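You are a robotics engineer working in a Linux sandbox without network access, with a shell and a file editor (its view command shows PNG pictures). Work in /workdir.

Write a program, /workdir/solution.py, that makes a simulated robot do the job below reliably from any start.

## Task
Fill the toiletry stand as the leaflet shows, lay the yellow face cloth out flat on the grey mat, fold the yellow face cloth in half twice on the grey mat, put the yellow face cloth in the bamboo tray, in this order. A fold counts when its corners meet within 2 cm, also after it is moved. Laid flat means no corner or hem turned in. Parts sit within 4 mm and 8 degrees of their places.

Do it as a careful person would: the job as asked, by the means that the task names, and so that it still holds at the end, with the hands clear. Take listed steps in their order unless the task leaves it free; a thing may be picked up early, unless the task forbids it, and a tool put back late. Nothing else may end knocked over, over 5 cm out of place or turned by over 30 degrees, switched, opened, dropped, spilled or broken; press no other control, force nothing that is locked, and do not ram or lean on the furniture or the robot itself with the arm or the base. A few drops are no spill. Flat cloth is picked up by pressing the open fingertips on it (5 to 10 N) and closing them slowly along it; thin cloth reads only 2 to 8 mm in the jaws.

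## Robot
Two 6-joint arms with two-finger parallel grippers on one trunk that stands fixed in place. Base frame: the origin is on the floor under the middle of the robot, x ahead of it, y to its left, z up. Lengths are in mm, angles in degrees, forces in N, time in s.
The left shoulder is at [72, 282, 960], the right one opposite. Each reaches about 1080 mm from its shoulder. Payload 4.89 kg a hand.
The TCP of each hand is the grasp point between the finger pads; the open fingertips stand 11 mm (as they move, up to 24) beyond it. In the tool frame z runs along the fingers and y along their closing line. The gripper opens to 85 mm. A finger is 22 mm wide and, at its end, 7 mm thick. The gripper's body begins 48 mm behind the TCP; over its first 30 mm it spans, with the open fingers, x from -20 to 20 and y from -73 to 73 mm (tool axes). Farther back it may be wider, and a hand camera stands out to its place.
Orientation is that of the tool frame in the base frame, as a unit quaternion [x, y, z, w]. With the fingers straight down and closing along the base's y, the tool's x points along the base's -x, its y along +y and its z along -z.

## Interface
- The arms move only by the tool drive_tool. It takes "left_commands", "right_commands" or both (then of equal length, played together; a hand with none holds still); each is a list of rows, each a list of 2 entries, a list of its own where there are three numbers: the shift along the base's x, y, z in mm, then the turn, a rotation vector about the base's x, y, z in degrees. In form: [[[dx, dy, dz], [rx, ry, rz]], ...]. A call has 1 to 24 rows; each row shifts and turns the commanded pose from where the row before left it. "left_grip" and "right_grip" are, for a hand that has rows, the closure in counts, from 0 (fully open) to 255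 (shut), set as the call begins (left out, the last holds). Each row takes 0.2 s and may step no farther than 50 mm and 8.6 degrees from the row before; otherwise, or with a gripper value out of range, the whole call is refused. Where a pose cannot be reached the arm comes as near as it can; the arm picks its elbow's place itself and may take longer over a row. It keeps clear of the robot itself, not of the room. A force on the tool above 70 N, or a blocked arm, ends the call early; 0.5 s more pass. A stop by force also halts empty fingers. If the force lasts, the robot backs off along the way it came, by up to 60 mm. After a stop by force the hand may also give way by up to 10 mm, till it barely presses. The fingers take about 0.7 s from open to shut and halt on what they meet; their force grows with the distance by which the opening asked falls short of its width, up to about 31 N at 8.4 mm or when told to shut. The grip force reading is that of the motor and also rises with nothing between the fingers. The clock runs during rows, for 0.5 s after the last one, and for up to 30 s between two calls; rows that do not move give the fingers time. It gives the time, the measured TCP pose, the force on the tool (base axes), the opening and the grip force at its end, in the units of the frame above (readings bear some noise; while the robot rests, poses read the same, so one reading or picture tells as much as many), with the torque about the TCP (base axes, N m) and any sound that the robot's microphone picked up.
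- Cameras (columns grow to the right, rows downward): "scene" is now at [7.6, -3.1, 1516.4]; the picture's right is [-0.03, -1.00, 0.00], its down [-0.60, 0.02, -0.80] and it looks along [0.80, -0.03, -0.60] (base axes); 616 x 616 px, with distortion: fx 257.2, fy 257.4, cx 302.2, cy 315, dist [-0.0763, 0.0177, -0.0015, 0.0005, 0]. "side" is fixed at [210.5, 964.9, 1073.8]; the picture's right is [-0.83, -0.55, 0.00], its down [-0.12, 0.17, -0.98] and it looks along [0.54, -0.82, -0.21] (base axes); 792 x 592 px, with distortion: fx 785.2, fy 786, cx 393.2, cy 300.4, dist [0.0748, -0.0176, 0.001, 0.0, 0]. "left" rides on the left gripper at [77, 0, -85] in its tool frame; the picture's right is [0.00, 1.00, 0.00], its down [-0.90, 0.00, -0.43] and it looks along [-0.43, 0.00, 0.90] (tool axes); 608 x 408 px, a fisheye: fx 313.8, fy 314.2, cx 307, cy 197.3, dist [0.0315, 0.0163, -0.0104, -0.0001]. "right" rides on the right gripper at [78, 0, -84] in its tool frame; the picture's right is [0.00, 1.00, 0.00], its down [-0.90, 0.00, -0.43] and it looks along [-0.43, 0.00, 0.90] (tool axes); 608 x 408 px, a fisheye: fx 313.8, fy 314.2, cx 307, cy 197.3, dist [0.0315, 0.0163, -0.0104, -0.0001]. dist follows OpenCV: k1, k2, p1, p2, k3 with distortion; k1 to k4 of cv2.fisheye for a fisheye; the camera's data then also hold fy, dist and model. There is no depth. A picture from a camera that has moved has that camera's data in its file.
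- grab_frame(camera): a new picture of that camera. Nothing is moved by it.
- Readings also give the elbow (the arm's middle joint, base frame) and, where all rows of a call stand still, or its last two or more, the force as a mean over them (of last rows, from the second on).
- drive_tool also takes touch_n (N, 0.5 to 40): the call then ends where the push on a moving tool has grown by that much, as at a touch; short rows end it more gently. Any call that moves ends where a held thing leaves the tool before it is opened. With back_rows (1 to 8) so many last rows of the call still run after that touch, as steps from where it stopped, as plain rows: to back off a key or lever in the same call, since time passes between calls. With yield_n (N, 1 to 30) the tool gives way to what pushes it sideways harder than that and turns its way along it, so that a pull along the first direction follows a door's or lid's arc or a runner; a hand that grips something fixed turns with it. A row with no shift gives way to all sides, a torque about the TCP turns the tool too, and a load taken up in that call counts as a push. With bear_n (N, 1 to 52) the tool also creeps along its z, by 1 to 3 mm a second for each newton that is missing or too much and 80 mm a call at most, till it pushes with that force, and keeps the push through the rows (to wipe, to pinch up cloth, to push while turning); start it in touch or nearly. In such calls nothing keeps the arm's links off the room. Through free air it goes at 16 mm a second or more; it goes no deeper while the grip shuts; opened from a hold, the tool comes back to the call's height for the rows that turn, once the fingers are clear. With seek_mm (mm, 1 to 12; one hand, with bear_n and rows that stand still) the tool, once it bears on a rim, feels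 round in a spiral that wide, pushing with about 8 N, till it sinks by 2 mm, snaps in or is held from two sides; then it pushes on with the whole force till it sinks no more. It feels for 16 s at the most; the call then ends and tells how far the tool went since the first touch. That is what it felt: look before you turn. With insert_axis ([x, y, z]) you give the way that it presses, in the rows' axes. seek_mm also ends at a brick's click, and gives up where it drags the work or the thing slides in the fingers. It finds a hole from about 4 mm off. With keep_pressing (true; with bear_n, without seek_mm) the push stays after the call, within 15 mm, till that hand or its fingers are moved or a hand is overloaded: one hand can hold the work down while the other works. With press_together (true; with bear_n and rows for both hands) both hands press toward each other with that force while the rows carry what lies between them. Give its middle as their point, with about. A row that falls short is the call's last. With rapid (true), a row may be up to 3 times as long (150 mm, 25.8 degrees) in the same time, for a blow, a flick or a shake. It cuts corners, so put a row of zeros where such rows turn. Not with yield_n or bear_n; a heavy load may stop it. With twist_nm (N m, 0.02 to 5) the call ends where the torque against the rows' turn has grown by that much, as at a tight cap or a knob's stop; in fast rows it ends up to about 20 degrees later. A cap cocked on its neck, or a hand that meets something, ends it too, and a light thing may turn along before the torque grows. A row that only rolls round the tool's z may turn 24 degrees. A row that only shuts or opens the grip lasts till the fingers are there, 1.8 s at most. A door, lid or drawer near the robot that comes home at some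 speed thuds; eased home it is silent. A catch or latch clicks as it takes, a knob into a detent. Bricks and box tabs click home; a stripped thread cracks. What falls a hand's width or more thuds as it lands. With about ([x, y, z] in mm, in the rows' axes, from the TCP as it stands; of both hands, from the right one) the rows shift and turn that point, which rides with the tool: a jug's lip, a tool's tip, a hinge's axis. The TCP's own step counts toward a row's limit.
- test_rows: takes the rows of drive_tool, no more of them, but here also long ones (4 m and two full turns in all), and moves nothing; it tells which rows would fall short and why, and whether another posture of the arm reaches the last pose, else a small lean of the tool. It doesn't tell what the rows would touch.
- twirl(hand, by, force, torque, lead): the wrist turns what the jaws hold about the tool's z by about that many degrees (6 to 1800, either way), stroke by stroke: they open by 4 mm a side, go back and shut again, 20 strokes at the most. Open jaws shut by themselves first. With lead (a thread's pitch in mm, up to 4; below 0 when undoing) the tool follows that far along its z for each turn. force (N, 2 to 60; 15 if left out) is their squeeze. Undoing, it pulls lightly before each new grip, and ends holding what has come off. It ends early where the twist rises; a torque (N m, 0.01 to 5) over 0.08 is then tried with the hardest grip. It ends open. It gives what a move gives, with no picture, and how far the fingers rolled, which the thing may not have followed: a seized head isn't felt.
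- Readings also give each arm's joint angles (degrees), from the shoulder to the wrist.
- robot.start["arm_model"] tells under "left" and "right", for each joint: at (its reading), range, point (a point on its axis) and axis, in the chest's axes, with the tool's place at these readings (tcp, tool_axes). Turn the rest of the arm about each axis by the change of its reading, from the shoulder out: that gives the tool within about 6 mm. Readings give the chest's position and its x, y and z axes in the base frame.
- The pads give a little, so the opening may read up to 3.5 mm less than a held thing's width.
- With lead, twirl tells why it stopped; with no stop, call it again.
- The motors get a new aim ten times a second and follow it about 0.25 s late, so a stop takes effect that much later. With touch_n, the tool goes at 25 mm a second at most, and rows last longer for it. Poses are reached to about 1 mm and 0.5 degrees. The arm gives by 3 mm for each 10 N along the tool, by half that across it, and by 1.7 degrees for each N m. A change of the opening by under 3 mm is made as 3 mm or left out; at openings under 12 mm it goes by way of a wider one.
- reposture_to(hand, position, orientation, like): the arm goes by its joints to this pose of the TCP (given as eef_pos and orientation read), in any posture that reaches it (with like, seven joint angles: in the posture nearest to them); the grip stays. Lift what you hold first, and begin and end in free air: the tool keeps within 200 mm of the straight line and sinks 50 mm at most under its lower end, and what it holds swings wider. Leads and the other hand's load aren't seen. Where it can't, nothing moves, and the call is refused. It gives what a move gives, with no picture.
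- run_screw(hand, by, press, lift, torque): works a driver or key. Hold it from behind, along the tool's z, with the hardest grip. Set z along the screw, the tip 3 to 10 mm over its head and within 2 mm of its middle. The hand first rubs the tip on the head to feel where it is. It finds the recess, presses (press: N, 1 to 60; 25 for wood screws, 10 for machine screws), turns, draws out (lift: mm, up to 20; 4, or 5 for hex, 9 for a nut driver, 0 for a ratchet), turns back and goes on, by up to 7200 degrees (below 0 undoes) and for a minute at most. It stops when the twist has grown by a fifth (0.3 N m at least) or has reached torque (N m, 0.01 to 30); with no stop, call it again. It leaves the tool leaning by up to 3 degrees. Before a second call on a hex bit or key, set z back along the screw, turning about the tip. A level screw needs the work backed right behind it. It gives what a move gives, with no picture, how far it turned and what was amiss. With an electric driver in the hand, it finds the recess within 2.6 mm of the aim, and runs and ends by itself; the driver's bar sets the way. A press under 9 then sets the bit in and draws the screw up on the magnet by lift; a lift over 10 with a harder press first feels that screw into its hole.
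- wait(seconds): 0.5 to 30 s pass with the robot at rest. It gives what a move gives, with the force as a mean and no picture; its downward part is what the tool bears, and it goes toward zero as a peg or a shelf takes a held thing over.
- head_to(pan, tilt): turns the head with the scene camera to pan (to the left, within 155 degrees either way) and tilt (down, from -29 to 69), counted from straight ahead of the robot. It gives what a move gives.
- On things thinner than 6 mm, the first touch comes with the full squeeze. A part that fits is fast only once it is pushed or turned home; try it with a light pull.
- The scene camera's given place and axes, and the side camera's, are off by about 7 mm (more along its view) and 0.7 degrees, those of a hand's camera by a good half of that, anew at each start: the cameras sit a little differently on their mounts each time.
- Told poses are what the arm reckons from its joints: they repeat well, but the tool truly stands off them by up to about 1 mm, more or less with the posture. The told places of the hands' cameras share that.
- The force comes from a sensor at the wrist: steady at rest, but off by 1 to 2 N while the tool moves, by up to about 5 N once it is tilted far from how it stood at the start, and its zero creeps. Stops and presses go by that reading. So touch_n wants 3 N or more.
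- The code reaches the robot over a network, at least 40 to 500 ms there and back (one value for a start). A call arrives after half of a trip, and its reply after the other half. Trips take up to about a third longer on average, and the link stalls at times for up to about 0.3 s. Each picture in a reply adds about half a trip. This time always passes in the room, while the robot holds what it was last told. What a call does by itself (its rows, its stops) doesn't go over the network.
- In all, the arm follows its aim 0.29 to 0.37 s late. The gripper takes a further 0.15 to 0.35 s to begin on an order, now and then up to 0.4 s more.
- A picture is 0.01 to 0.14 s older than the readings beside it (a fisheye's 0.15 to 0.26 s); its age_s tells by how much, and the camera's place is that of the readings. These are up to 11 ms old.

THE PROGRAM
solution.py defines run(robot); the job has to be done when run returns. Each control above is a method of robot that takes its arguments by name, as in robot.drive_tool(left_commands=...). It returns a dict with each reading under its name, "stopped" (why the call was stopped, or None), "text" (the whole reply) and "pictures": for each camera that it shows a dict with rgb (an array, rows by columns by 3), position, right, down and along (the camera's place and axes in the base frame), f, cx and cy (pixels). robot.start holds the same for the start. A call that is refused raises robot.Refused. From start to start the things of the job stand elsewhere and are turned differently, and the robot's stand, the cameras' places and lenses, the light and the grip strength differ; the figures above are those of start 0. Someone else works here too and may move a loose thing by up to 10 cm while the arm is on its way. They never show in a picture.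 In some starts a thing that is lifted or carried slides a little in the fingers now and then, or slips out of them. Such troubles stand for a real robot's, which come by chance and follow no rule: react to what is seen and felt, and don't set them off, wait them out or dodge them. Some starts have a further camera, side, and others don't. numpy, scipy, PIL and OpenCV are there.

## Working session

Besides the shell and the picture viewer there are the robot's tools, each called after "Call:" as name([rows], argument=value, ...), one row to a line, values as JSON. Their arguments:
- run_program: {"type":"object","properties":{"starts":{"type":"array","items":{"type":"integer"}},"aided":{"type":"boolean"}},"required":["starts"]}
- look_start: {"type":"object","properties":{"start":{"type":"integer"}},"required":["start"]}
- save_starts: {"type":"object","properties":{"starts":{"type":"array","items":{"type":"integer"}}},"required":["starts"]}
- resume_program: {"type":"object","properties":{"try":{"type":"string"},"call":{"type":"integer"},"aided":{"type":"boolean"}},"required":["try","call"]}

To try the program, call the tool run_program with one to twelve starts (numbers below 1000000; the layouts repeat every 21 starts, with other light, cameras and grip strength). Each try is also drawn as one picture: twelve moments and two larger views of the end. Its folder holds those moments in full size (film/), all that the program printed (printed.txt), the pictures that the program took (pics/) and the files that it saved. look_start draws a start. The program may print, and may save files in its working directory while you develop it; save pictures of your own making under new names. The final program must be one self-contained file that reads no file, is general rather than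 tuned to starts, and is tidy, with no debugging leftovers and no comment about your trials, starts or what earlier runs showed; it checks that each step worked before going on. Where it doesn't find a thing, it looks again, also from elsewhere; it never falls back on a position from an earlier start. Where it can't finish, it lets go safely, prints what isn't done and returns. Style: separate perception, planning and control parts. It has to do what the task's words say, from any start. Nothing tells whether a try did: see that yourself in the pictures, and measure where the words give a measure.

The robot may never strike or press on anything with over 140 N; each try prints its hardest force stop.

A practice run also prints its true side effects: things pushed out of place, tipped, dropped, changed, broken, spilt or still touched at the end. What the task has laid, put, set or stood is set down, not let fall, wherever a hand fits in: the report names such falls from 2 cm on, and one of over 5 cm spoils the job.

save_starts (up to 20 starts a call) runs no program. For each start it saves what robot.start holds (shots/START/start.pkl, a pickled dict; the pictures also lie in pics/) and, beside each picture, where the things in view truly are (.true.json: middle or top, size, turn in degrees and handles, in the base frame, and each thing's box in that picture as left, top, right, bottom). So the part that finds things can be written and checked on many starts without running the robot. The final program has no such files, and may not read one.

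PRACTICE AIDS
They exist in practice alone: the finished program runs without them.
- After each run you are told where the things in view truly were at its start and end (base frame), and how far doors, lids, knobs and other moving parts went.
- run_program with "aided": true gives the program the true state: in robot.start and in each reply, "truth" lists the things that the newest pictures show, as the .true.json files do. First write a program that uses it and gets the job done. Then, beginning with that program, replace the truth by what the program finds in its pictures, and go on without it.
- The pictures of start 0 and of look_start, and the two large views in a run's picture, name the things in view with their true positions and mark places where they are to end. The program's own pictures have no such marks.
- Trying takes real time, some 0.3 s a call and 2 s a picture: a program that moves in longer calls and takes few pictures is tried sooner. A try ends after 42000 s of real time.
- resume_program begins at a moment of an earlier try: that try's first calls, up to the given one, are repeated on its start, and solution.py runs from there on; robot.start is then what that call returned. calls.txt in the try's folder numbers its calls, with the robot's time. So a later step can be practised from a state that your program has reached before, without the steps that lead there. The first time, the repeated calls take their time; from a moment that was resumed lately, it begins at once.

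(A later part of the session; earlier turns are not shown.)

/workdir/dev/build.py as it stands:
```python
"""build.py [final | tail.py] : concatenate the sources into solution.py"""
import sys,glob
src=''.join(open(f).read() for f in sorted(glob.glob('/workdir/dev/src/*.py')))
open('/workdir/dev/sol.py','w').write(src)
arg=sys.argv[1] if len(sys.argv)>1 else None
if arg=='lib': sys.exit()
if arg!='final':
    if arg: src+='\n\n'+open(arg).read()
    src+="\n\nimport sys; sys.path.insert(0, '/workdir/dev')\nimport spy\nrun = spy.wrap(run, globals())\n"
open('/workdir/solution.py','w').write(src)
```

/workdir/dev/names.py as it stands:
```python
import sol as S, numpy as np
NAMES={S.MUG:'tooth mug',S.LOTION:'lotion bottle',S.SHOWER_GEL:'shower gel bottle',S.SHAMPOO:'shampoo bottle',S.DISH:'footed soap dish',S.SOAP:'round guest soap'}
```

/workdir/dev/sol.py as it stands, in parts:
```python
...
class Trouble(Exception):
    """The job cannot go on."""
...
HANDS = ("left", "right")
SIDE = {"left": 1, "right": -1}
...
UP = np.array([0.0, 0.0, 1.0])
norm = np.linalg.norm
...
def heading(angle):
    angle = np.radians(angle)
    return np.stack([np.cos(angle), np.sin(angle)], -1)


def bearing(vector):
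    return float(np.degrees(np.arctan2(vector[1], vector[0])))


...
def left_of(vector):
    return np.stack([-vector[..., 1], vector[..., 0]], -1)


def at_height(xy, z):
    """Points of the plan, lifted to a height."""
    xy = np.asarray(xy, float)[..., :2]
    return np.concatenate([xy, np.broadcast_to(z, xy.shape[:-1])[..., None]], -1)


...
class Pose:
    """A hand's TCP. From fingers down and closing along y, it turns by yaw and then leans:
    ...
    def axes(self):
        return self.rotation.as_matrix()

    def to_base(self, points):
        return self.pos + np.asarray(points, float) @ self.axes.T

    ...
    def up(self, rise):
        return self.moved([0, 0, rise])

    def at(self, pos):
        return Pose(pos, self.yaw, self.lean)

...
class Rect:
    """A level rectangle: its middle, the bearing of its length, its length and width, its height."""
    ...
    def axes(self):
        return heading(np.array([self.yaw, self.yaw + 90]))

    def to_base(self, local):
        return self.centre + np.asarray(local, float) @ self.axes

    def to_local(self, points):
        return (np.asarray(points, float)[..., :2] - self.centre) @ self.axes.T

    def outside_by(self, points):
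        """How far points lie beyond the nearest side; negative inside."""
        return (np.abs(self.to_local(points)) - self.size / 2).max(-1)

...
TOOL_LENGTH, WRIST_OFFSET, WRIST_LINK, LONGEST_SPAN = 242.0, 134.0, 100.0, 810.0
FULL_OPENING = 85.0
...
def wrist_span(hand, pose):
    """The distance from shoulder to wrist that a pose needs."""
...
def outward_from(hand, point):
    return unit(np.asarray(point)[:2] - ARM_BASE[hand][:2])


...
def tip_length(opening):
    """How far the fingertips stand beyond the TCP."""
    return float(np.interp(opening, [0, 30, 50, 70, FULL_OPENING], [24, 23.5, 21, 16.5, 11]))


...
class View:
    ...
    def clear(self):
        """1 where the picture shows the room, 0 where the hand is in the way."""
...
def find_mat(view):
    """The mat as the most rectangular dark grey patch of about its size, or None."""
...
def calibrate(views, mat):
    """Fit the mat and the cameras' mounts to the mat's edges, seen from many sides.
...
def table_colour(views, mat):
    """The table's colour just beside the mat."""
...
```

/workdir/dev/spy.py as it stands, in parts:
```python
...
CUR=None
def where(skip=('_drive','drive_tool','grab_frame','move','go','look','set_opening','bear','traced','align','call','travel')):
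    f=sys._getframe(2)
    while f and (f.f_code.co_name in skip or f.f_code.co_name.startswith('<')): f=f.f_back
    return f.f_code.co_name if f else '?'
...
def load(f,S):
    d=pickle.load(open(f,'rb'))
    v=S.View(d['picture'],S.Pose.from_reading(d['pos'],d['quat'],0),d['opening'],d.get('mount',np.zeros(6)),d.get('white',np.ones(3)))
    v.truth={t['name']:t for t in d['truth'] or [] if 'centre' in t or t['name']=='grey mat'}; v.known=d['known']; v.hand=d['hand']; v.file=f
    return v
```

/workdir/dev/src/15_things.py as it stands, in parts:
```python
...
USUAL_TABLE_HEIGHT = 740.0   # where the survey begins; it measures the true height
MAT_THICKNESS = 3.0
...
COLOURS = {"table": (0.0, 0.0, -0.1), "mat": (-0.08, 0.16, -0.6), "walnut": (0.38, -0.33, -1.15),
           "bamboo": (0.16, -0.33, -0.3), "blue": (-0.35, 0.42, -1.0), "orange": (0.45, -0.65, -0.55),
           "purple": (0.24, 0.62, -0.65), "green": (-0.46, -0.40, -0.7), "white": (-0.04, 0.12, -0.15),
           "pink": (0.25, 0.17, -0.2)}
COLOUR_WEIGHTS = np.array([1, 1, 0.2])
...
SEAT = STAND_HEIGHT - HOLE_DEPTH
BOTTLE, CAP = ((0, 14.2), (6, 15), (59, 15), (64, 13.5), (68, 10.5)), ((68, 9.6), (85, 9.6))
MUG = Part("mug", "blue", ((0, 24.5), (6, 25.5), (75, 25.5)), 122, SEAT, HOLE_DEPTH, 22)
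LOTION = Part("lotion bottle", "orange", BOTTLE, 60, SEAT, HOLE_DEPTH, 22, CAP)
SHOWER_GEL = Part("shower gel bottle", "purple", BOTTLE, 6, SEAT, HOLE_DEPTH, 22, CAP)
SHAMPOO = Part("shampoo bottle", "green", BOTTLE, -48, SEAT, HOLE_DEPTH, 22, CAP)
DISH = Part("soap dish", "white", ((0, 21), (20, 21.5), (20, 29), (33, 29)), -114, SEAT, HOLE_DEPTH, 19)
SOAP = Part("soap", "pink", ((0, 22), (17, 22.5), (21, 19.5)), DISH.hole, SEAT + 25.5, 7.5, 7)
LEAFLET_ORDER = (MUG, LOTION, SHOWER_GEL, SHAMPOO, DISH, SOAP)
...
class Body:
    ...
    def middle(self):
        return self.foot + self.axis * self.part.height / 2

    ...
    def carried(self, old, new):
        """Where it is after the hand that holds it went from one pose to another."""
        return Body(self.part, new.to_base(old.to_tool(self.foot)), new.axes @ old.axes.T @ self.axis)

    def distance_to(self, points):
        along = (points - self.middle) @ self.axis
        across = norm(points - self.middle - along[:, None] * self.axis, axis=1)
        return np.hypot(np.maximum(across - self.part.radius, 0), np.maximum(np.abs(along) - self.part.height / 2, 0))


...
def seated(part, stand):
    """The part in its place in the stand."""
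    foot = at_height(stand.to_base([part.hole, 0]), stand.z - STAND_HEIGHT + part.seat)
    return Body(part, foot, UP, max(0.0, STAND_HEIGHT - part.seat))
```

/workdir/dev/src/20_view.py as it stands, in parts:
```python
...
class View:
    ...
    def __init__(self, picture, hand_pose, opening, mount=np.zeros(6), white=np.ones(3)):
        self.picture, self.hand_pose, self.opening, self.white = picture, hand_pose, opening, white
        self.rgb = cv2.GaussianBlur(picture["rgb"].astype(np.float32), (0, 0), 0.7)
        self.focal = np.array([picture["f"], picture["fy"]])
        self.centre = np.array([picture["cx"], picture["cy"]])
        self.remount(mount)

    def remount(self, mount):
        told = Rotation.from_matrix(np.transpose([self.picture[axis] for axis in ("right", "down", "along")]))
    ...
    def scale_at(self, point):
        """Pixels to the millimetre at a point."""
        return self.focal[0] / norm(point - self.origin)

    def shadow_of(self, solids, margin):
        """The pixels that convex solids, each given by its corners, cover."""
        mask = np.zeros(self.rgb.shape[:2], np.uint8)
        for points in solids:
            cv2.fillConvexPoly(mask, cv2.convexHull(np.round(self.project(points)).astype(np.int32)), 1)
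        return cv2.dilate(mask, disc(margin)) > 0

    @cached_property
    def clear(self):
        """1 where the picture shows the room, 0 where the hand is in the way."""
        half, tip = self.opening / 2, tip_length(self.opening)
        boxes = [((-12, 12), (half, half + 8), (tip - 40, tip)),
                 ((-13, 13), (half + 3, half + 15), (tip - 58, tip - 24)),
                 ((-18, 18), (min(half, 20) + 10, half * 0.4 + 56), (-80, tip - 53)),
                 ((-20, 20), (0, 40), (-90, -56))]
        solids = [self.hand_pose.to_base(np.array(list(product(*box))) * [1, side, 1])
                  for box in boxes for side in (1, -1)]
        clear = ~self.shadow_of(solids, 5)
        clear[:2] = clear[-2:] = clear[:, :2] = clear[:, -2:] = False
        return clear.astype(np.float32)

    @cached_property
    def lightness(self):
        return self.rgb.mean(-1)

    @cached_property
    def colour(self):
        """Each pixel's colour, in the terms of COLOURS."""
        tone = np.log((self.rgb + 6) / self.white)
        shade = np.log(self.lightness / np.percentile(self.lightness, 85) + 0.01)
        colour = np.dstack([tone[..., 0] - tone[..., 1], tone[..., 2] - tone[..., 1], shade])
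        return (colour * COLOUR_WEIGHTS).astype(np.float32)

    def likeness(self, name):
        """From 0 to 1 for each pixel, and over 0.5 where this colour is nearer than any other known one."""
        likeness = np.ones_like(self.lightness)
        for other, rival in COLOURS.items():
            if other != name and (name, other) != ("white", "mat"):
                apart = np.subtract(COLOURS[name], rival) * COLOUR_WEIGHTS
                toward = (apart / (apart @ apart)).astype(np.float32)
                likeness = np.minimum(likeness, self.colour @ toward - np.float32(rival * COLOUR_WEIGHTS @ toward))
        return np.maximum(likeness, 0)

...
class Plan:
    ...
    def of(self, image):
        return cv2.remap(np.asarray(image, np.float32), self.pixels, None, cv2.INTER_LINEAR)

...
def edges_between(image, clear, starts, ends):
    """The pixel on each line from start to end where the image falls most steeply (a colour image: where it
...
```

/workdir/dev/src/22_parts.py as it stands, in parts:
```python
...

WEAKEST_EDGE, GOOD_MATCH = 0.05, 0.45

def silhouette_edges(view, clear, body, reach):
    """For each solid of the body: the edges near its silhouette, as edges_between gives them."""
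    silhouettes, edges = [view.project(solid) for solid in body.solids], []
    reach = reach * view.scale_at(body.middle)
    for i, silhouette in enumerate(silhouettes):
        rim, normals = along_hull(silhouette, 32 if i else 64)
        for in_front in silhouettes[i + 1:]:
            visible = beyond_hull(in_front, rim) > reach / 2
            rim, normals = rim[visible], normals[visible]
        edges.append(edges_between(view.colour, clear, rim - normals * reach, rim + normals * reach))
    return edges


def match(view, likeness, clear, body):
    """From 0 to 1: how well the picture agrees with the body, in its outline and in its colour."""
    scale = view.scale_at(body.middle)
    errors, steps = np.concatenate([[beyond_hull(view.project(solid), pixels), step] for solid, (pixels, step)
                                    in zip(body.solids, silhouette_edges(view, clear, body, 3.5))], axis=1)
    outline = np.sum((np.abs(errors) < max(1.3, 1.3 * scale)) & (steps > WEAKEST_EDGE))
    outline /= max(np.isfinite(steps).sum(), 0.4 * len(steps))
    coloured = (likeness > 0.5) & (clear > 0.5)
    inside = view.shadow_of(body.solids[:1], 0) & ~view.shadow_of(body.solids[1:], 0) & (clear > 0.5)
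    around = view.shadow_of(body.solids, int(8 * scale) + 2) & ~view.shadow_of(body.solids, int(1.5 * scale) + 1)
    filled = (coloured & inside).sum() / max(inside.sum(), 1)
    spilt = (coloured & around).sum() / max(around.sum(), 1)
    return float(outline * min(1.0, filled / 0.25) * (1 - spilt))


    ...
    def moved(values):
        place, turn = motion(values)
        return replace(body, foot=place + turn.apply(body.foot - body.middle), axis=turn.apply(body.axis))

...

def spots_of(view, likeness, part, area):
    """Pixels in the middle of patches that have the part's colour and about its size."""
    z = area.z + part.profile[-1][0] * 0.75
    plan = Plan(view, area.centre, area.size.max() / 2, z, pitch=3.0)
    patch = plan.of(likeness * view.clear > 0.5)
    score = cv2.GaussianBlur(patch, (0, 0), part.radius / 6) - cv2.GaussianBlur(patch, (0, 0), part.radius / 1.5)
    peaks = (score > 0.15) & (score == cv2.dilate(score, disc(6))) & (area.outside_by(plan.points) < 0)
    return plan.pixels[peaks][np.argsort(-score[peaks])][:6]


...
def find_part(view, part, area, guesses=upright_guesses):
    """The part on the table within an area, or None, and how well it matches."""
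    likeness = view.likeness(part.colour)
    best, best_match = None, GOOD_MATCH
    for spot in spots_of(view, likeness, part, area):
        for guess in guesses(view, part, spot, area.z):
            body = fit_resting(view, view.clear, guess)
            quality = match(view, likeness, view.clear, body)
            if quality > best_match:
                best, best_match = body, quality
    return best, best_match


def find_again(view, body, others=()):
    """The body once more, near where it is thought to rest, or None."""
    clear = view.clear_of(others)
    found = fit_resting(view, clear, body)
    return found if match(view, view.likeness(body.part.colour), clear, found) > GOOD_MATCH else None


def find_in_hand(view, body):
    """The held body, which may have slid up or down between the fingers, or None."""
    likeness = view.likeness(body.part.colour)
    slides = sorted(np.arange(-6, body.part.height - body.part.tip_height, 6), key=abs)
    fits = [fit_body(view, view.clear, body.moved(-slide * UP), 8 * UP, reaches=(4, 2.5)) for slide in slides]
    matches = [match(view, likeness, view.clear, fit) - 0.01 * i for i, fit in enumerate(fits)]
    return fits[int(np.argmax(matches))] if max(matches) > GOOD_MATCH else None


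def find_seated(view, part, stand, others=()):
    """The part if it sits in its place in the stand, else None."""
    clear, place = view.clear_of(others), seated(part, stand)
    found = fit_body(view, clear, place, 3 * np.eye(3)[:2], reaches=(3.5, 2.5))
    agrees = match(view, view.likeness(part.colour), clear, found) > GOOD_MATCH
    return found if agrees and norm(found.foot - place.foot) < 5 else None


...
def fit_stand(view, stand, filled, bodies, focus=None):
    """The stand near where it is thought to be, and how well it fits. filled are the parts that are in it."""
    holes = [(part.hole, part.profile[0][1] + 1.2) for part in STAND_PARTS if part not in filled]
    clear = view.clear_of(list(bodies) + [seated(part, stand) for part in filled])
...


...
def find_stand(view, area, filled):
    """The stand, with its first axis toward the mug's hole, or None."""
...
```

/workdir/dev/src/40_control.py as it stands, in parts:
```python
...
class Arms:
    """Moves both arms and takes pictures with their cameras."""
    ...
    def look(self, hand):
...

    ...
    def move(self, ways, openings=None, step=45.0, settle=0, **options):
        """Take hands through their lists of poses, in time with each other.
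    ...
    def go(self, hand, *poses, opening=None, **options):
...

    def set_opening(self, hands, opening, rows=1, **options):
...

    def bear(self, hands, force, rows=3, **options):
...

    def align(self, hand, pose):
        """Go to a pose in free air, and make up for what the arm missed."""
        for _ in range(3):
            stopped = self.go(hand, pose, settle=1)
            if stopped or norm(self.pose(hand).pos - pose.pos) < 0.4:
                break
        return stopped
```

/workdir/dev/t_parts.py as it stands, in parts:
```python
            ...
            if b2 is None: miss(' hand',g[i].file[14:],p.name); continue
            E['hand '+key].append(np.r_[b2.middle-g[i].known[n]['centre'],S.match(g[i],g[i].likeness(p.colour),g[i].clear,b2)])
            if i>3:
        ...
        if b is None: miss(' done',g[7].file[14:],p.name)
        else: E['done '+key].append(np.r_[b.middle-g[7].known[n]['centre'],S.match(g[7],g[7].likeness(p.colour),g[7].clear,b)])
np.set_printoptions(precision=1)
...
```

```bash
cd /workdir/dev && python3 - <<'E'
import glob,sol as S,spy,numpy as np,cv2
from names import *
R=[]
for run in sorted(glob.glob('/workdir/runs/021_start*')):
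    v=spy.load(sorted(glob.glob(run+'/v*.pkl'))[-1],S); t=v.known['toiletry stand']; st0=S.Rect(np.array(t['centre'][:2]),t['yaw']+90,S.STAND_SIZE,762)
    R.append([np.r_[st0.to_local(v.known[n]['centre'])-[p.hole,0],v.known[n]['centre'][2]] for p,n in NAMES.items()])
np.set_printoptions(precision=2); print(np.mean(R,0).T,np.std(R,0).T); print(t, v.known['tooth mug'], v.known['lotion bottle'], v.known['yellow face cloth'])
E
```

```text
[[ -0.76  -0.52  -0.36  -0.46  -0.25   0.02]
 [  0.06   0.35  -0.21  -0.51  -0.11  -0.23]
 [783.   788.   788.   788.   762.   782.  ]] [[0.81 0.79 0.46 0.82 0.4  0.51]
 [1.38 0.87 0.22 0.59 0.33 0.62]
 [0.   0.   0.   0.   0.   0.  ]]
{'name': 'toiletry stand', 'centre': [791.0, 153.0, 751.0], 'size': [72.0, 318.0, 22.0], 'yaw': -95.0, 'tilt': 0, 'foot_top_z': [740.0, 762.0]} {'name': 'tooth mug', 'centre': [912.0, 141.0, 783.0], 'size': [51.0, 51.0, 75.0], 'yaw': -41.0, 'tilt': 0, 'foot_top_z': [746.0, 821.0]} {'name': 'lotion bottle', 'centre': [849.0, 148.0, 788.0], 'size': [30.0, 30.0, 85.0], 'yaw': 55.0, 'tilt': 0, 'foot_top_z': [746.0, 831.0]} {'name': 'yellow face cloth', 'centre': [1011.0, -400.0, 758.0], 'corners': [[925.0, -441.0, 746.0], [1081.0, -463.0, 743.0], [1096.0, -318.0, 751.0], [903.0, -314.0, 747.0]], 'top_z': 790.0, 'own_corners': [[1074.0, -308.0, 743.0], [1048.0, -457.0, 744.0], [1012.0, -501.0, 743.0], [903.0, -314.0, 747.0]], 'lies_open': 0.35}
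```

```bash
cd /workdir/dev && python3 - <<'E'
s=open('src/15_things.py').read()
for a,b in ((', 122, SEAT',', 121.5, SEAT'),('BOTTLE, 60,','BOTTLE, 59.5,'),('BOTTLE, 6,','BOTTLE, 5.5,'),('BOTTLE, -48,','BOTTLE, -48.5,'),('), -114, SEAT','), -114.5, SEAT')):
    assert a in s; s=s.replace(a,b)
open('src/15_things.py','w').write(s)
s=open('src/20_view.py').read()
old=s[s.index('    def likeness('):s.index('    @cached_property\n    def yellowness')]
new='''    @cached_property
    def _likenesses(self):
        return {}

    def likeness(self, name):
        """From 0 to 1 for each pixel, and over 0.5 where this colour is nearer than any other known one."""
        if name not in self._likenesses:
            likeness = np.ones_like(self.lightness)
            for other, rival in COLOURS.items():
                if other != name and (name, other) != ("white", "mat"):
                    apart = np.subtract(COLOURS[name], rival) * COLOUR_WEIGHTS
                    toward = (apart / (apart @ apart)).astype(np.float32)
                    likeness = np.minimum(likeness, self.colour @ toward - np.float32(rival * COLOUR_WEIGHTS @ toward))
            self._likenesses[name] = np.maximum(likeness, 0)
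        return self._likenesses[name]

'''
s=s.replace(old,new)
s=s.replace('''    @cached_property
    def _likenesses(self):
        return {}

''','').replace('''        self.remount(mount)

    def remount''','''        self._likenesses = {}
        self.remount(mount)

    def remount''')
open('src/20_view.py','w').write(s)
s=open('src/22_parts.py').read()
s=s.replace('''    reach = reach * view.scale_at(body.middle)
''','''    reach = reach * view.scale_at(body.middle)
    image = view.likeness(SOAP.colour) if body.part is SOAP else view.colour  # a dark gap rings the soap in its dish
''').replace("edges_between(view.colour, clear, rim - normals","edges_between(image, clear, rim - normals")
s=s.replace("def match(view, likeness, clear, body):","def match(view, clear, body):").replace("coloured = (likeness > 0.5) & (clear > 0.5)","coloured = (view.likeness(body.part.colour) > 0.5) & (clear > 0.5)")
s=s.replace("def spots_of(view, likeness, part, area):","def spots_of(view, part, area):").replace("patch = plan.of(likeness * view.clear > 0.5)","patch = plan.of(view.likeness(part.colour) * view.clear > 0.5)")
s=s.replace("    likeness = view.likeness(part.colour)\n","").replace("    likeness = view.likeness(body.part.colour)\n","").replace("spots_of(view, likeness, part, area)","spots_of(view, part, area)").replace("match(view, likeness, ","match(view, ").replace("match(view, view.likeness(body.part.colour), ","match(view, ").replace("match(view, view.likeness(part.colour), ","match(view, ")
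open('src/22_parts.py','w').write(s)
E
sed -i 's/g\[i\].likeness(p.colour),//; s/g\[7\].likeness(p.colour),//' t_parts.py
python3 build.py lib; python3 t_parts.py | grep  'pink\|soap\|diff4'
```

```text
off 1/v034_survey soap [1114. -173.  750.] [614.0, 294.0, 750.0] 0.59
 12/v034_survey soap dish True
diff4 blue       8 [-0.2 -0.4  1. ] sd [0.4 0.6 0. ] mx [0.9 1.3 1. ] min 0.99
diff4 bottle     24 [-0.5  0.4  1. ] sd [0.5 0.7 0. ] mx [1.5 2.1 1. ] min 0.97
diff4 pink       8 [0.4 0.2 0.9] sd [0.6 0.9 0.1] mx [1.1 1.3 1. ] min 0.72
diff4 white      8 [-0.3  0.5  1. ] sd [0.4 0.4 0. ] mx [0.9 1.6 1. ] min 0.95
diff5 pink       8 [-0.1  0.2  0.8] sd [0.4 0.8 0.2] mx [0.7 1.2 1. ] min 0.58
done pink        8 [-0.7  0.7  0.   0.6] sd [0.7 1.  0.  0.1] mx [1.7 2.2 0.  0.7] min 0.47
hand pink        24 [ 0.5  0.2 -0.1  1. ] sd [1.  0.7 0.6 0. ] mx [2.6 1.4 1.1 1. ] min 0.95
```

```bash
cd /workdir/dev && python3 - <<'E'
s=open('src/22_parts.py').read()
s=s.replace('''    agrees = match(view, clear, found) > GOOD_MATCH
    return found if agrees and norm(found.foot - place.foot) < 5 else None''','''    return found if match(view, clear, found) > FAIR_MATCH and norm(found.foot - place.foot) < 5 else None''')
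s=s.replace("WEAKEST_EDGE, GOOD_MATCH = 0.05, 0.45","WEAKEST_EDGE, FAIR_MATCH, GOOD_MATCH = 0.05, 0.3, 0.45")
s=s.replace("if max(matches) > GOOD_MATCH else None","if max(matches) > FAIR_MATCH else None")
open('src/22_parts.py','w').write(s)
E
cat > src/30_plan_parts.py <<'E'


# ======================================================================================================
# Planning
# ======================================================================================================

def hand_spheres(pose, opening):
    """Spheres that cover the fingers, the gripper and its camera: their middles and their radii."""
    half = opening / 2
    paired = [(0, half + 3, tip_length(opening) - 10, 11), (0, half + 8, -10, 14), (0, half + 14, -35, 20),
              (0, 53, -63, 22), (0, 25, -68, 22)]
    spheres = np.array(paired + [(x, -y, z, radius) for x, y, z, radius in paired]
                       + [(0, 0, -105, 42), (0, 0, -150, 45), (83, 0, -98, 28), (-50, 0, -120, 28)])
    return pose.to_base(spheres[:, :3]), spheres[:, 3]


def clearance(pose, opening, bodies, stand=None):
    """The narrowest gap between the hand and these things."""
    middles, radii = hand_spheres(pose, opening)
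    distances = [body.distance_to(middles) for body in bodies]
    if stand:
        distances.append(np.hypot(np.maximum(stand.outside_by(middles), 0), np.maximum(middles[:, 2] - stand.z, 0)))
    return min([np.inf] + [float((distance - radii).min()) for distance in distances])


# ------------------------------------------------------------------------------------------------------
# Taking and placing the parts
# ------------------------------------------------------------------------------------------------------

AMPLE_CLEARANCE = 14.0
CARRY_MARGIN = 24.0


@dataclass(frozen=True)
class Transfer:
    """How a part gets to its place: the hand's pose and opening as it takes it, and its yaw as it lets go."""
    grasp: Pose
    opening: float
    place_yaw: float


def grasp_pose(body, yaw, lean):
    """The pose that takes an upright part, leaning about the closing line only."""
    part = body.part
    pose = Pose(body.foot + UP * (part.tip_height + 11 * np.sin(np.radians(abs(lean)))), yaw, lean * heading(yaw))
    along, tips = pose.axes[:, 2], tip_length(2 * part.radius)
    return pose.moved(at_height(along * min(tips, part.height / 5), 0) - along * tips)


def release_opening(part):
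    return 2 * part.radius + 14


def placing_pose(pose, body, foot, yaw):
    """The pose in which a hand that holds the body has its foot at a place, after turning it about the vertical."""
    turn = heading(yaw - pose.yaw)
    turned = Pose(pose.pos, yaw, pose.lean[0] * turn + pose.lean[1] * left_of(turn))
    return turned.moved(foot - body.carried(pose, turned).foot)


def plan_transfer(hand, body, goal, others, stand):
    """The way to take a part and to set it in its place that best keeps the hand clear of all else."""
    def best(place, lean, openings, stand):
        """(merit, pose, opening) of the best grasp of a part at a place."""
        options = []
        for turn, opening in product(range(-105, 106, 15), openings):
            pose = grasp_pose(place, bearing(outward_from(hand, place.foot)) + turn, lean)
            if wrist_span(hand, pose.up(100)) < LONGEST_SPAN - 5:
                gap = min(clearance(pose, opening, others, stand), AMPLE_CLEARANCE)
                options.append((gap - 0.06 * abs(turn) - 0.25 * (openings[0] - opening), pose, opening))
        return max(options, key=lambda option: option[0], default=None)

    openings = [min(FULL_OPENING, 2 * body.part.radius + spare) for spare in (26, 14)]
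    transfers = []
    for lean in range(0, 41, 4):
        take, place = best(body, lean, openings, stand), best(goal, lean, [release_opening(body.part)], None)
        if take and place:
            transfers.append((take[0] + place[0] - 0.2 * lean, Transfer(take[1], take[2], place[1].yaw)))
    if not transfers:
        raise Trouble(f"the {body.part.name} is out of reach")
    return max(transfers, key=lambda option: option[0])[1]


def carry_height(body, goal, others, stand):
    """How high the foot has to be for the straight way to the goal."""
    way = np.linspace(body.foot[:2], goal.foot[:2], 40)
    tops = [other.top for other in others
            if norm(way - other.middle[:2], axis=1).min() < body.part.radius + other.part.radius + 21]
    return max([stand.z] + tops) + CARRY_MARGIN


def tap_offsets():
    """Where to try a part on its hole, the likeliest first."""
    rings = [radius * heading(np.arange(count) * 360 / count + turn)
             for radius, count, turn in ((1.7, 4, 0), (2.6, 4, 45), (3.6, 8, 0))]
    return np.concatenate([[[0, 0]]] + rings)
E
cat > src/50_job.py <<'E'


# ======================================================================================================
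# The job
# ======================================================================================================

def parking_pose(hand):
    return Pose([500, 480 * SIDE[hand], USUAL_TABLE_HEIGHT + 360])


class Workplace:
    """The arms with their cameras calibrated, and the mat from which all searches start."""

    def __init__(self, arms):
        self.arms = arms
        self.mat = self._locate_mat()
        views = {hand: self._look_round_mat(hand) for hand in HANDS}
        self.mat, arms.mount, _ = calibrate(views, self.mat)
        arms.white = {hand: table_colour(views[hand], self.mat) for hand in HANDS}
        self.table_z = self.mat.z - MAT_THICKNESS

    def above_mat(self, x, y, height, yaw=0.0, lean=(0.0, 0.0)):
        return Pose(at_height(self.mat.centre + [x, y], self.mat.z + height), yaw, lean)

    def region(self, x, y, size):
        """A piece of the table, counted from the mat's middle."""
        return Rect(self.mat.centre + [x, y], 0.0, np.array(size, float), self.table_z)

    def _locate_mat(self):
        height = USUAL_TABLE_HEIGHT + 390
        self.arms.travel({"right": parking_pose("right")}, height - 30)
        for x, y in ((660, 60), (660, 220), (660, -100), (560, 60), (760, 60)):
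            self.arms.travel({"left": Pose([x, y, height], 0, (6, 0))}, height - 30, FULL_OPENING)
            mat = find_mat(self.arms.look("left"))
            if mat:
                return mat
        raise Trouble("the grey mat is not to be seen")

    def _look_round_mat(self, hand):
        side, views = SIDE[hand], []
        for x, y, height, yaw, lean in ((-110, 10, 375, 0, 6), (-100, 0, 190, 0, 0), (-20, -50, 250, 90, 0),
                                        (-60, 60, 220, -45, 25), (0, 100, 330, -90, 0), (30, 50, 220, -150, 0)):
            pose = self.above_mat(x, side * y, height, side * yaw, lean * heading(side * yaw))
            self.arms.go(hand, pose, opening=FULL_OPENING, settle=2)
            views.append(self.arms.look(hand))
        self.arms.go(hand, self.above_mat(-180, 350 * side, 350), parking_pose(hand))
        return views
E
cat > src/52_stand.py <<'E'


class StandJob:
    """Puts the parts in the stand in the leaflet's order."""

    HAND, ATTEMPTS = "left", 6
    LOOKOUTS = ((-110, 330, 360), (0, 400, 360), (-120, 440, 250), (70, 440, 250), (70, 240, 250), (-120, 240, 250),
                (-110, 10, 375), (-30, 600, 300))

    def __init__(self, place):
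        self.place, self.arms = place, place.arms
        self.area = place.region(45, 320, (540, 1000))
        self.safe_height = place.table_z + 170
        self.stand, self.filled, self.loose = None, [], {}

    def run(self):
        self.search(LEAFLET_ORDER, least_lookouts=2)
        for part in LEAFLET_ORDER:
            if not any(self.transfer(part) for _ in range(self.ATTEMPTS)):
                raise Trouble(f"the {part.name} does not get into the stand")
            self.filled.append(part)
            del self.loose[part]
        self.arms.travel({self.HAND: parking_pose(self.HAND)}, self.safe_height)

    def others(self, part):
        return ([body for other, body in self.loose.items() if other is not part]
                + [seated(other, self.stand) for other in self.filled])

    def view_from(self, pose, opening=FULL_OPENING):
        self.arms.travel({self.HAND: pose}, self.safe_height, opening)
        return self.arms.look(self.HAND)

    def search(self, parts, least_lookouts=1):
        """Look over the table, from as many places as it takes to find the stand and these parts."""
        stand, matches = None, {}
        for count, lookout in enumerate(self.LOOKOUTS, 1):
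            view = self.view_from(self.place.above_mat(*lookout))
            stand = stand or find_stand(view, self.area, self.filled)
            for part in parts:
                body, quality = find_part(view, part, self.area)
                if body and quality > matches.get(part, 0):
                    self.loose[part], matches[part] = body, quality
            if stand and len(matches) == len(parts) and count >= least_lookouts:
                self.stand = stand
                return
        raise Trouble("not to be seen: " + ", ".join(["the stand"] * (not stand)
                                                     + [f"the {p.name}" for p in parts if p not in matches]))

    def plan(self, body):
        return plan_transfer(self.HAND, body, seated(body.part, self.stand), self.others(body.part), self.stand)

    def inspect(self, part):
        """Look at a part and its neighbours from above it. Gives the part, or None if it is not there."""
        if part not in self.loose:
            self.search([part])
        view = self.view_from(self.plan(self.loose[part]).grasp.up(115))
        for other, body in list(self.loose.items()):
            if norm(body.foot - self.loose[part].foot) < 200:
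                near = Rect(body.foot[:2], 0.0, np.array([270.0, 270.0]), body.foot[2])
                self.loose[other] = find_part(view, other, near)[0] or (None if other is part else body)
                if self.loose[other] is None:
                    del self.loose[other]
                    return None
        return self.loose[part]

    def transfer(self, part):
        """One attempt to get a part into its place. Says whether it is there."""
        body = self.inspect(part)
        if body is None:
            return False
        transfer = self.plan(body)
        held = self.take(body, transfer)
        if held:
            held = self.carry(held, transfer)
        if held:
            self.insert(held, transfer)
        self.let_go(part)
        if held and self.is_seated(part):
            return True
        self.loose.pop(part, None)
        return False

    def holds(self, part):
        return 2 * min(radius for _, radius in part.profile + part.cap) - 6 < self.arms.opening(self.HAND) < 2 * part.radius + 4

    def take(self, body, transfer):
        """Grasp the part. Gives it as it then stands between the fingers, or None."""
        view = self.view_from(transfer.grasp.up(60), transfer.opening)
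        seen = find_again(view, body, self.others(body.part))
        if seen is None or norm(seen.foot - body.foot) > 8:
            return None
        grasp = transfer.grasp.moved(seen.foot - body.foot)
        if self.arms.go(self.HAND, grasp.up(55), grasp, step=5, touch_n=8, settle=1):
            return None
        self.arms.set_opening([self.HAND], 0)
        return seen if self.holds(body.part) else None

    def move_held(self, body, foot, yaw, **options):
        """Take a held part's foot to a place. Gives the part and why the move was stopped."""
        before = self.arms.pose(self.HAND)
        stopped = self.arms.go(self.HAND, placing_pose(before, body, foot, yaw), **options)
        return body.carried(before, self.arms.pose(self.HAND)), stopped

    def move_and_watch(self, body, foot, yaw):
        """move_held through free air, then look how the part sits. Gives it (None if it is lost) and the view."""
        body, _ = self.move_held(body, foot, yaw, step=22, settle=2)
        view = self.arms.look(self.HAND)
        return find_in_hand(view, body) if self.holds(body.part) else None, view

    def carry(self, body, transfer):
        """Bring a held part just over its place, and find the stand anew from there. Gives the part, or None."""
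        part = body.part
        goal = seated(part, self.stand)
        height = carry_height(body, goal, self.others(part), self.stand)
        for foot, yaw in ((at_height(body.foot, height), transfer.grasp.yaw),
                          (at_height(goal.foot, height), transfer.place_yaw),
                          (goal.foot + UP * (part.sinks + 20), transfer.place_yaw)):
            body, view = self.move_and_watch(body, foot, yaw)
            if body is None:
                return None
        stand, fit = fit_stand(view, self.stand, self.filled, [body], goal.foot[:2])
        self.stand = stand
        return body

    def insert(self, body, transfer):
        """Lower the part into its hole; where it lands on the rim, try a little to the side."""
        part, yaw = body.part, transfer.place_yaw
        seat = seated(part, self.stand).foot
        for offset in tap_offsets():
            goal = seat + at_height(offset, 0)
            for _ in range(2):
                body, _ = self.move_held(body, goal + UP * (part.sinks + 6), yaw, settle=1)
            body, _ = self.move_held(body, goal - 8 * UP, yaw, step=2.5, touch_n=4)
            if body.foot[2] < seat[2] + part.sinks - 5:
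                break
            body, _ = self.move_and_watch(body, at_height(body.foot, seat[2] + part.sinks + 6), yaw)
            if body is None:
                return
        if body.foot[2] > seat[2] + 3:
            self.arms.bear([self.HAND], 8, rows=6, yield_n=3)

    def let_go(self, part):
        """Open the fingers a little and rise clear."""
        self.arms.set_opening([self.HAND], max(release_opening(part), self.arms.opening(self.HAND)))
        pose = self.arms.pose(self.HAND)
        self.arms.go(self.HAND, pose.up(40), pose.at(at_height(pose.pos, max(self.safe_height, pose.pos[2] + 40))),
                     step=25, settle=2)

    def is_seated(self, part):
        view = self.arms.look(self.HAND)
        self.stand, _ = fit_stand(view, self.stand, self.filled + [part], (), seated(part, self.stand).foot[:2])
        return find_seated(view, part, self.stand, [body for body in self.others(part) if body.part.hole < part.hole]) is not None
E
python3 - <<'E'
s=open('/workdir/dev/src/40_control.py').read()
old=s[s.index('    def align('):]
s=s.replace(old,'''    def travel(self, goals, height, opening=None):
        """Take hands to poses: straight up to a height, across, and straight down; then let them come to rest."""
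        ways = {}
        for hand, goal in goals.items():
            start = self.pose(hand)
            level = height if norm(goal.pos[:2] - start.pos[:2]) > 15 or abs(goal.yaw - start.yaw) > 10 else 0
            ways[hand] = [pose.up(max(0, level - pose.pos[2])) for pose in (start, goal)] + [goal]
        return self.move(ways, None if opening is None else dict.fromkeys(goals, opening), settle=2)
''')
open('/workdir/dev/src/40_control.py','w').write(s)
E
cat > tail_stand.py <<'E'
def run(robot):
    place = Workplace(Arms(robot))
    StandJob(place).run()
    print('DONE')
E
python3 build.py tail_stand.py && python3 -c "import sol"; sed -i "s/'align','call','travel'/'align','call','travel','view_from','move_held'/" spy.py
```

```text
(no output)
```

Call:
run_program(starts=[3,4,5,6,7,8,10,11], aided=true)

```text
start 3: the program ran to its end; ended at 289 s after 144 calls; force stops 0; side effects: none; picture: runs/022_start3/film.png
truly, at the start (base frame, mm): toiletry stand middle [830.0, 259.0, 751.0], turned -92.0 degrees; footed soap dish middle [657.0, 424.0, 756.0], turned 131.0 degrees; shampoo bottle middle [660.0, 340.0, 782.0], turned -54.0 degrees; shower gel bottle middle [830.0, 439.0, 782.0], turned 71.0 degrees; lotion bottle middle [957.0, 442.0, 782.0], turned 173.0 degrees; tooth mug middle [756.0, 391.0, 777.0], turned -58.0 degrees; round guest soap middle [765.0, 519.0, 750.0], turned -3.0 degrees; yellow face cloth middle [962.0, -360.0, 758.0], its own corners [[1036.0, -285.0, 743.0], [993.0, -421.0, 745.0], [951.0, -462.0, 743.0], [859.0, -260.0, 748.0]], 36% lying open; grey mat top [785.0, 0.0, 743.0], turned -90.0 degrees; bamboo tray top [733.0, -317.0, 746.0], turned -84.0 degrees; bamboo tray middle [733.0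, -317.0, 753.0], turned -84.0 degrees
truly, at the end (base frame, mm): toiletry stand middle [830.0, 259.0, 751.0], turned -92.0 degrees; footed soap dish middle [715.0, 264.0, 762.0], turned 118.0 degrees; shampoo bottle middle [781.0, 261.0, 788.0], turned -44.0 degrees; shower gel bottle middle [835.0, 259.0, 788.0], turned 58.0 degrees; lotion bottle middle [889.0, 257.0, 788.0], turned 161.0 degrees; tooth mug middle [950.0, 255.0, 783.0], turned -65.0 degrees; round guest soap middle [715.0, 264.0, 782.0], turned -25.0 degrees; yellow face cloth middle [962.0, -360.0, 758.0], its own corners [[1036.0, -285.0, 743.0], [993.0, -421.0, 745.0], [951.0, -462.0, 743.0], [859.0, -260.0, 748.0]], 36% lying open; grey mat top [785.0, 0.0, 743.0], turned -90.0 degrees; bamboo tray top [733.0, -317.0, 746.0], turned -84.0 degrees

start 4: the program ran to its end; ended at 308 s after 154 calls; force stops 0; side effects: none; picture: runs/022_start4/film.png
truly, at the start (base frame, mm): toiletry stand middle [808.0, 251.0, 751.0], turned -95.0 degrees; footed soap dish middle [869.0, 351.0, 756.0], turned 171.0 degrees; shampoo bottle middle [688.0, 528.0, 782.0], turned 43.0 degrees; shower gel bottle middle [725.0, 375.0, 782.0], turned -121.0 degrees; lotion bottle middle [899.0, 435.0, 782.0], turned -98.0 degrees; tooth mug middle [822.0, 510.0, 777.0], turned -132.0 degrees; round guest soap middle [655.0, 433.0, 750.0], turned -22.0 degrees; yellow face cloth middle [1021.0, -299.0, 757.0], its own corners [[1083.0, -207.0, 743.0], [1063.0, -355.0, 743.0], [1022.0, -405.0, 743.0], [907.0, -212.0, 748.0]], 37% lying open; grey mat top [785.0, 0.0, 743.0], turned -90.0 degrees; bamboo tray top [720.0, -320.0, 746.0], turned -81.0 degrees; bamboo tray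 middle [720.0, -320.0, 753.0], turned -81.0 degrees
truly, at the end (base frame, mm): toiletry stand middle [808.0, 251.0, 751.0], turned -95.0 degrees; footed soap dish middle [694.0, 261.0, 762.0], turned 159.0 degrees; shampoo bottle middle [760.0, 255.0, 788.0], turned 21.0 degrees; shower gel bottle middle [813.0, 251.0, 788.0], turned -130.0 degrees; lotion bottle middle [867.0, 246.0, 788.0], turned -116.0 degrees; tooth mug middle [929.0, 239.0, 783.0], turned -152.0 degrees; round guest soap middle [694.0, 261.0, 782.0], turned -36.0 degrees; yellow face cloth middle [1021.0, -299.0, 757.0], its own corners [[1083.0, -207.0, 743.0], [1063.0, -355.0, 743.0], [1022.0, -405.0, 743.0], [907.0, -212.0, 748.0]], 37% lying open; grey mat top [785.0, 0.0, 743.0], turned -90.0 degrees; bamboo tray top [720.0, -320.0, 746.0], turned -81.0 degrees; bamboo tray middle [720.0, -320.0, 753.0], turned -81.0 degrees

start 5: the program ran to its end; ended at 258 s after 144 calls; force stops 0; side effects: none; picture: runs/022_start5/film.png
truly, at the start (base frame, mm): toiletry stand middle [798.0, 211.0, 751.0], turned -89.0 degrees; footed soap dish middle [642.0, 312.0, 756.0], turned -130.0 degrees; shampoo bottle middle [808.0, 333.0, 782.0], turned 121.0 degrees; shower gel bottle middle [888.0, 358.0, 782.0], turned -159.0 degrees; lotion bottle middle [759.0, 449.0, 782.0], turned -153.0 degrees; tooth mug middle [738.0, 301.0, 777.0], turned -23.0 degrees; round guest soap middle [690.0, 407.0, 750.0], turned -71.0 degrees; yellow face cloth middle [1001.0, -354.0, 757.0], its own corners [[1084.0, -278.0, 743.0], [1029.0, -418.0, 743.0], [979.0, -457.0, 743.0], [920.0, -240.0, 747.0]], 36% lying open; grey mat top [785.0, -50.0, 743.0], turned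 -90.0 degrees; bamboo tray top [724.0, -410.0, 746.0], turned -85.0 degrees; bamboo tray middle [724.0, -410.0, 753.0], turned -85.0 degrees
truly, at the end (base frame, mm): toiletry stand middle [798.0, 211.0, 751.0], turned -89.0 degrees; footed soap dish middle [683.0, 209.0, 762.0], turned -138.0 degrees; shampoo bottle middle [748.0, 209.0, 788.0], turned 111.0 degrees; shower gel bottle middle [803.0, 210.0, 788.0], turned -171.0 degrees; lotion bottle middle [857.0, 212.0, 788.0], turned -171.0 degrees; tooth mug middle [919.0, 212.0, 783.0], turned -12.0 degrees; round guest soap middle [683.0, 211.0, 782.0], turned -90.0 degrees; yellow face cloth middle [1001.0, -354.0, 757.0], its own corners [[1084.0, -278.0, 743.0], [1029.0, -418.0, 743.0], [979.0, -457.0, 743.0], [920.0, -240.0, 747.0]], 36% lying open; grey mat top [785.0, -50.0, 743.0], turned -90.0 degrees; bamboo tray top [724.0, -410.0, 746.0], turned -85.0 degrees; bamboo tray middle [724.0, -410.0, 753.0], turned -85.0 degrees

start 6: the program ran to its end; ended at 263 s after 147 calls; force stops 0; side effects: none; picture: runs/022_start6/film.png
truly, at the start (base frame, mm): toiletry stand middle [782.0, 245.0, 751.0], turned -91.0 degrees; footed soap dish middle [877.0, 377.0, 756.0], turned 0.0 degrees; shampoo bottle middle [887.0, 547.0, 782.0], turned 13.0 degrees; shower gel bottle middle [980.0, 262.0, 782.0], turned 54.0 degrees; lotion bottle middle [711.0, 334.0, 782.0], turned -162.0 degrees; tooth mug middle [802.0, 368.0, 777.0], turned -6.0 degrees; round guest soap middle [814.0, 521.0, 750.0], turned -1.0 degrees; yellow face cloth middle [984.0, -329.0, 760.0], its own corners [[1045.0, -236.0, 743.0], [1036.0, -377.0, 743.0], [1005.0, -432.0, 743.0], [865.0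, -254.0, 748.0]], 36% lying open; grey mat top [785.0, 0.0, 743.0], turned -90.0 degrees; bamboo tray top [712.0, -332.0, 746.0], turned -93.0 degrees; bamboo tray middle [712.0, -332.0, 753.0], turned -93.0 degrees
truly, at the end (base frame, mm): toiletry stand middle [782.0, 245.0, 751.0], turned -91.0 degrees; footed soap dish middle [667.0, 247.0, 762.0], turned -13.0 degrees; shampoo bottle middle [733.0, 246.0, 788.0], turned -10.0 degrees; shower gel bottle middle [786.0, 245.0, 788.0], turned 50.0 degrees; lotion bottle middle [841.0, 244.0, 788.0], turned -167.0 degrees; tooth mug middle [903.0, 244.0, 783.0], turned -14.0 degrees; round guest soap middle [667.0, 247.0, 782.0], turned -26.0 degrees; yellow face cloth middle [984.0, -329.0, 760.0], its own corners [[1045.0, -236.0, 743.0], [1036.0, -377.0, 743.0], [1005.0, -432.0, 743.0], [865.0, -254.0, 748.0]], 36% lying open; grey mat top [785.0, 0.0, 743.0], turned -90.0 degrees; bamboo tray top [712.0, -332.0, 746.0], turned -93.0 degrees; bamboo tray middle [712.0, -332.0, 753.0], turned -93.0 degrees

start 7: the program ran to its end; ended at 257 s after 150 calls; force stops 0; side effects: none; picture: runs/022_start7/film.png
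truly, at the start (base frame, mm): toiletry stand middle [804.0, 232.0, 751.0], turned -90.0 degrees; footed soap dish middle [676.0, 327.0, 756.0], turned -68.0 degrees; shampoo bottle middle [663.0, 450.0, 782.0], turned -62.0 degrees; shower gel bottle middle [953.0, 510.0, 782.0], turned 20.0 degrees; lotion bottle middle [804.0, 388.0, 782.0], turned 113.0 degrees; tooth mug middle [955.0, 427.0, 777.0], turned -175.0 degrees; round guest soap middle [981.0, 315.0, 750.0], turned 171.0 degrees; yellow face cloth middle [974.0, -349.0, 759.0], its own corners [[1036.0, -261.0, 743.0], [1017.0, -404.0, 743.0], [976.0, -454.0, 743.0], [857.0, -269.0, 748.0]], 35% lying open; grey mat top [785.0, 0.0, 743.0], turned -90.0 degrees; bamboo tray top [713.0, -356.0, 746.0], turned -87.0 degrees; bamboo tray middle [713.0, -356.0, 753.0], turned -87.0 degrees
truly, at the end (base frame, mm): toiletry stand middle [804.0, 232.0, 751.0], turned -90.0 degrees; footed soap dish middle [690.0, 231.0, 762.0], turned -46.0 degrees; shampoo bottle middle [755.0, 233.0, 788.0], turned -98.0 degrees; shower gel bottle middle [810.0, 231.0, 788.0], turned 0.0 degrees; lotion bottle middle [864.0, 231.0, 788.0], turned 100.0 degrees; tooth mug middle [918.0, 234.0, 789.0], turned -146.0 degrees; round guest soap middle [690.0, 231.0, 782.0], turned 131.0 degrees; yellow face cloth middle [974.0, -349.0, 759.0], its own corners [[1036.0, -261.0, 743.0], [1017.0, -404.0, 743.0], [976.0, -454.0, 743.0], [857.0, -269.0, 748.0]], 35% lying open; grey mat top [785.0, 0.0, 743.0], turned -90.0 degrees; bamboo tray top [713.0, -356.0, 746.0], turned -87.0 degrees; bamboo tray middle [713.0, -356.0, 753.0], turned -87.0 degrees

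start 8: the program ran to its end; ended at 331 s after 227 calls; force stops 0; side effects: none; picture: runs/022_start8/film.png
truly, at the start (base frame, mm): toiletry stand middle [794.0, 245.0, 751.0], turned -86.0 degrees; footed soap dish middle [729.0, 392.0, 756.0], turned -69.0 degrees; shampoo bottle middle [836.0, 382.0, 782.0], turned -71.0 degrees; shower gel bottle middle [783.0, 554.0, 782.0], turned 116.0 degrees; lotion bottle middle [964.0, 499.0, 782.0], turned -131.0 degrees; tooth mug middle [931.0, 383.0, 777.0], turned 141.0 degrees; round guest soap middle [721.0, 489.0, 750.0], turned 74.0 degrees; yellow face cloth middle [1015.0, -328.0, 759.0], its own corners [[1077.0, -239.0, 743.0], [1065.0, -377.0, 743.0], [1033.0, -432.0, 743.0], [897.0, -248.0, 748.0]], 36% lying open; grey mat top [785.0, 0.0, 743.0], turned -90.0 degrees; bamboo tray top [715.0, -334.0, 746.0], turned -88.0 degrees; bamboo tray middle [715.0, -334.0, 753.0], turned -88.0 degrees
truly, at the end (base frame, mm): toiletry stand middle [794.0, 246.0, 751.0], turned -86.0 degrees; footed soap dish middle [680.0, 238.0, 762.0], turned -86.0 degrees; shampoo bottle middle [746.0, 243.0, 788.0], turned -87.0 degrees; shower gel bottle middle [799.0, 247.0, 788.0], turned 92.0 degrees; lotion bottle middle [853.0, 249.0, 788.0], turned -147.0 degrees; tooth mug middle [915.0, 253.0, 783.0], turned 133.0 degrees; round guest soap middle [682.0, 237.0, 782.0], turned 56.0 degrees; yellow face cloth middle [1015.0, -328.0, 759.0], its own corners [[1077.0, -239.0, 743.0], [1065.0, -377.0, 743.0], [1033.0, -432.0, 743.0], [897.0, -248.0, 748.0]], 36% lying open; grey mat top [785.0, 0.0, 743.0], turned -90.0 degrees; bamboo tray top [715.0, -334.0, 746.0], turned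 -88.0 degrees; bamboo tray middle [715.0, -334.0, 753.0], turned -88.0 degrees

start 10: the program ran to its end; ended at 247 s after 144 calls; force stops 0; side effects: none; picture: runs/022_start10/film.png
truly, at the start (base frame, mm): toiletry stand middle [834.0, 301.0, 751.0], turned -88.0 degrees; footed soap dish middle [617.0, 399.0, 756.0], turned 17.0 degrees; shampoo bottle middle [825.0, 409.0, 782.0], turned 129.0 degrees; shower gel bottle middle [736.0, 623.0, 782.0], turned 5.0 degrees; lotion bottle middle [884.0, 529.0, 782.0], turned -26.0 degrees; tooth mug middle [942.0, 435.0, 777.0], turned -64.0 degrees; round guest soap middle [640.0, 488.0, 750.0], turned -126.0 degrees; yellow face cloth middle [1009.0, -288.0, 760.0], its own corners [[1074.0, -199.0, 743.0], [1060.0, -339.0, 743.0], [1027.0, -392.0, 743.0], [892.0, -208.0, 748.0]], 35% lying open; grey mat top [785.0, 50.0, 743.0], turned -90.0 degrees; bamboo tray top [715.0, -251.0, 746.0], turned -94.0 degrees; bamboo tray middle [715.0, -251.0, 753.0], turned -94.0 degrees
truly, at the end (base frame, mm): toiletry stand middle [834.0, 301.0, 751.0], turned -88.0 degrees; footed soap dish middle [720.0, 298.0, 762.0], turned 8.0 degrees; shampoo bottle middle [785.0, 300.0, 788.0], turned 124.0 degrees; shower gel bottle middle [839.0, 301.0, 788.0], turned -21.0 degrees; lotion bottle middle [892.0, 304.0, 788.0], turned -44.0 degrees; tooth mug middle [955.0, 306.0, 783.0], turned -72.0 degrees; round guest soap middle [719.0, 297.0, 782.0], turned -145.0 degrees; yellow face cloth middle [1009.0, -288.0, 760.0], its own corners [[1074.0, -199.0, 743.0], [1060.0, -339.0, 743.0], [1027.0, -392.0, 743.0], [892.0, -208.0, 748.0]], 35% lying open; grey mat top [785.0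, 50.0, 743.0], turned -90.0 degrees; bamboo tray top [715.0, -251.0, 746.0], turned -94.0 degrees

start 11: the program ran to its end; ended at 317 s after 154 calls; force stops 0; side effects: none; picture: runs/022_start11/film.png
truly, at the start (base frame, mm): toiletry stand middle [841.0, 236.0, 751.0], turned -91.0 degrees; footed soap dish middle [823.0, 554.0, 756.0], turned -127.0 degrees; shampoo bottle middle [978.0, 445.0, 782.0], turned 73.0 degrees; shower gel bottle middle [631.0, 358.0, 782.0], turned -128.0 degrees; lotion bottle middle [802.0, 311.0, 782.0], turned 77.0 degrees; tooth mug middle [793.0, 409.0, 777.0], turned -134.0 degrees; round guest soap middle [946.0, 362.0, 750.0], turned -151.0 degrees; yellow face cloth middle [983.0, -288.0, 760.0], its own corners [[1027.0, -190.0, 743.0], [1036.0, -332.0, 743.0], [1013.0, -389.0, 743.0], [862.0, -219.0, 747.0]], 34% lying open; grey mat top [785.0, 0.0, 743.0], turned -90.0 degrees; bamboo tray top [711.0, -346.0, 746.0], turned -99.0 degrees; bamboo tray middle [711.0, -346.0, 753.0], turned -99.0 degrees
truly, at the end (base frame, mm): toiletry stand middle [841.0, 236.0, 751.0], turned -91.0 degrees; footed soap dish middle [726.0, 236.0, 762.0], turned -153.0 degrees; shampoo bottle middle [791.0, 236.0, 788.0], turned 61.0 degrees; shower gel bottle middle [845.0, 236.0, 788.0], turned -135.0 degrees; lotion bottle middle [900.0, 235.0, 788.0], turned 133.0 degrees; tooth mug middle [962.0, 235.0, 783.0], turned -145.0 degrees; round guest soap middle [726.0, 237.0, 782.0], turned -165.0 degrees; yellow face cloth middle [983.0, -288.0, 760.0], its own corners [[1027.0, -190.0, 743.0], [1036.0, -332.0, 743.0], [1013.0, -389.0, 743.0], [862.0, -219.0, 747.0]], 34% lying open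; grey mat top [785.0, 0.0, 743.0], turned -90.0 degrees; bamboo tray top [711.0, -346.0, 746.0], turned -99.0 degrees; bamboo tray middle [711.0, -346.0, 753.0], turned -99.0 degrees
```

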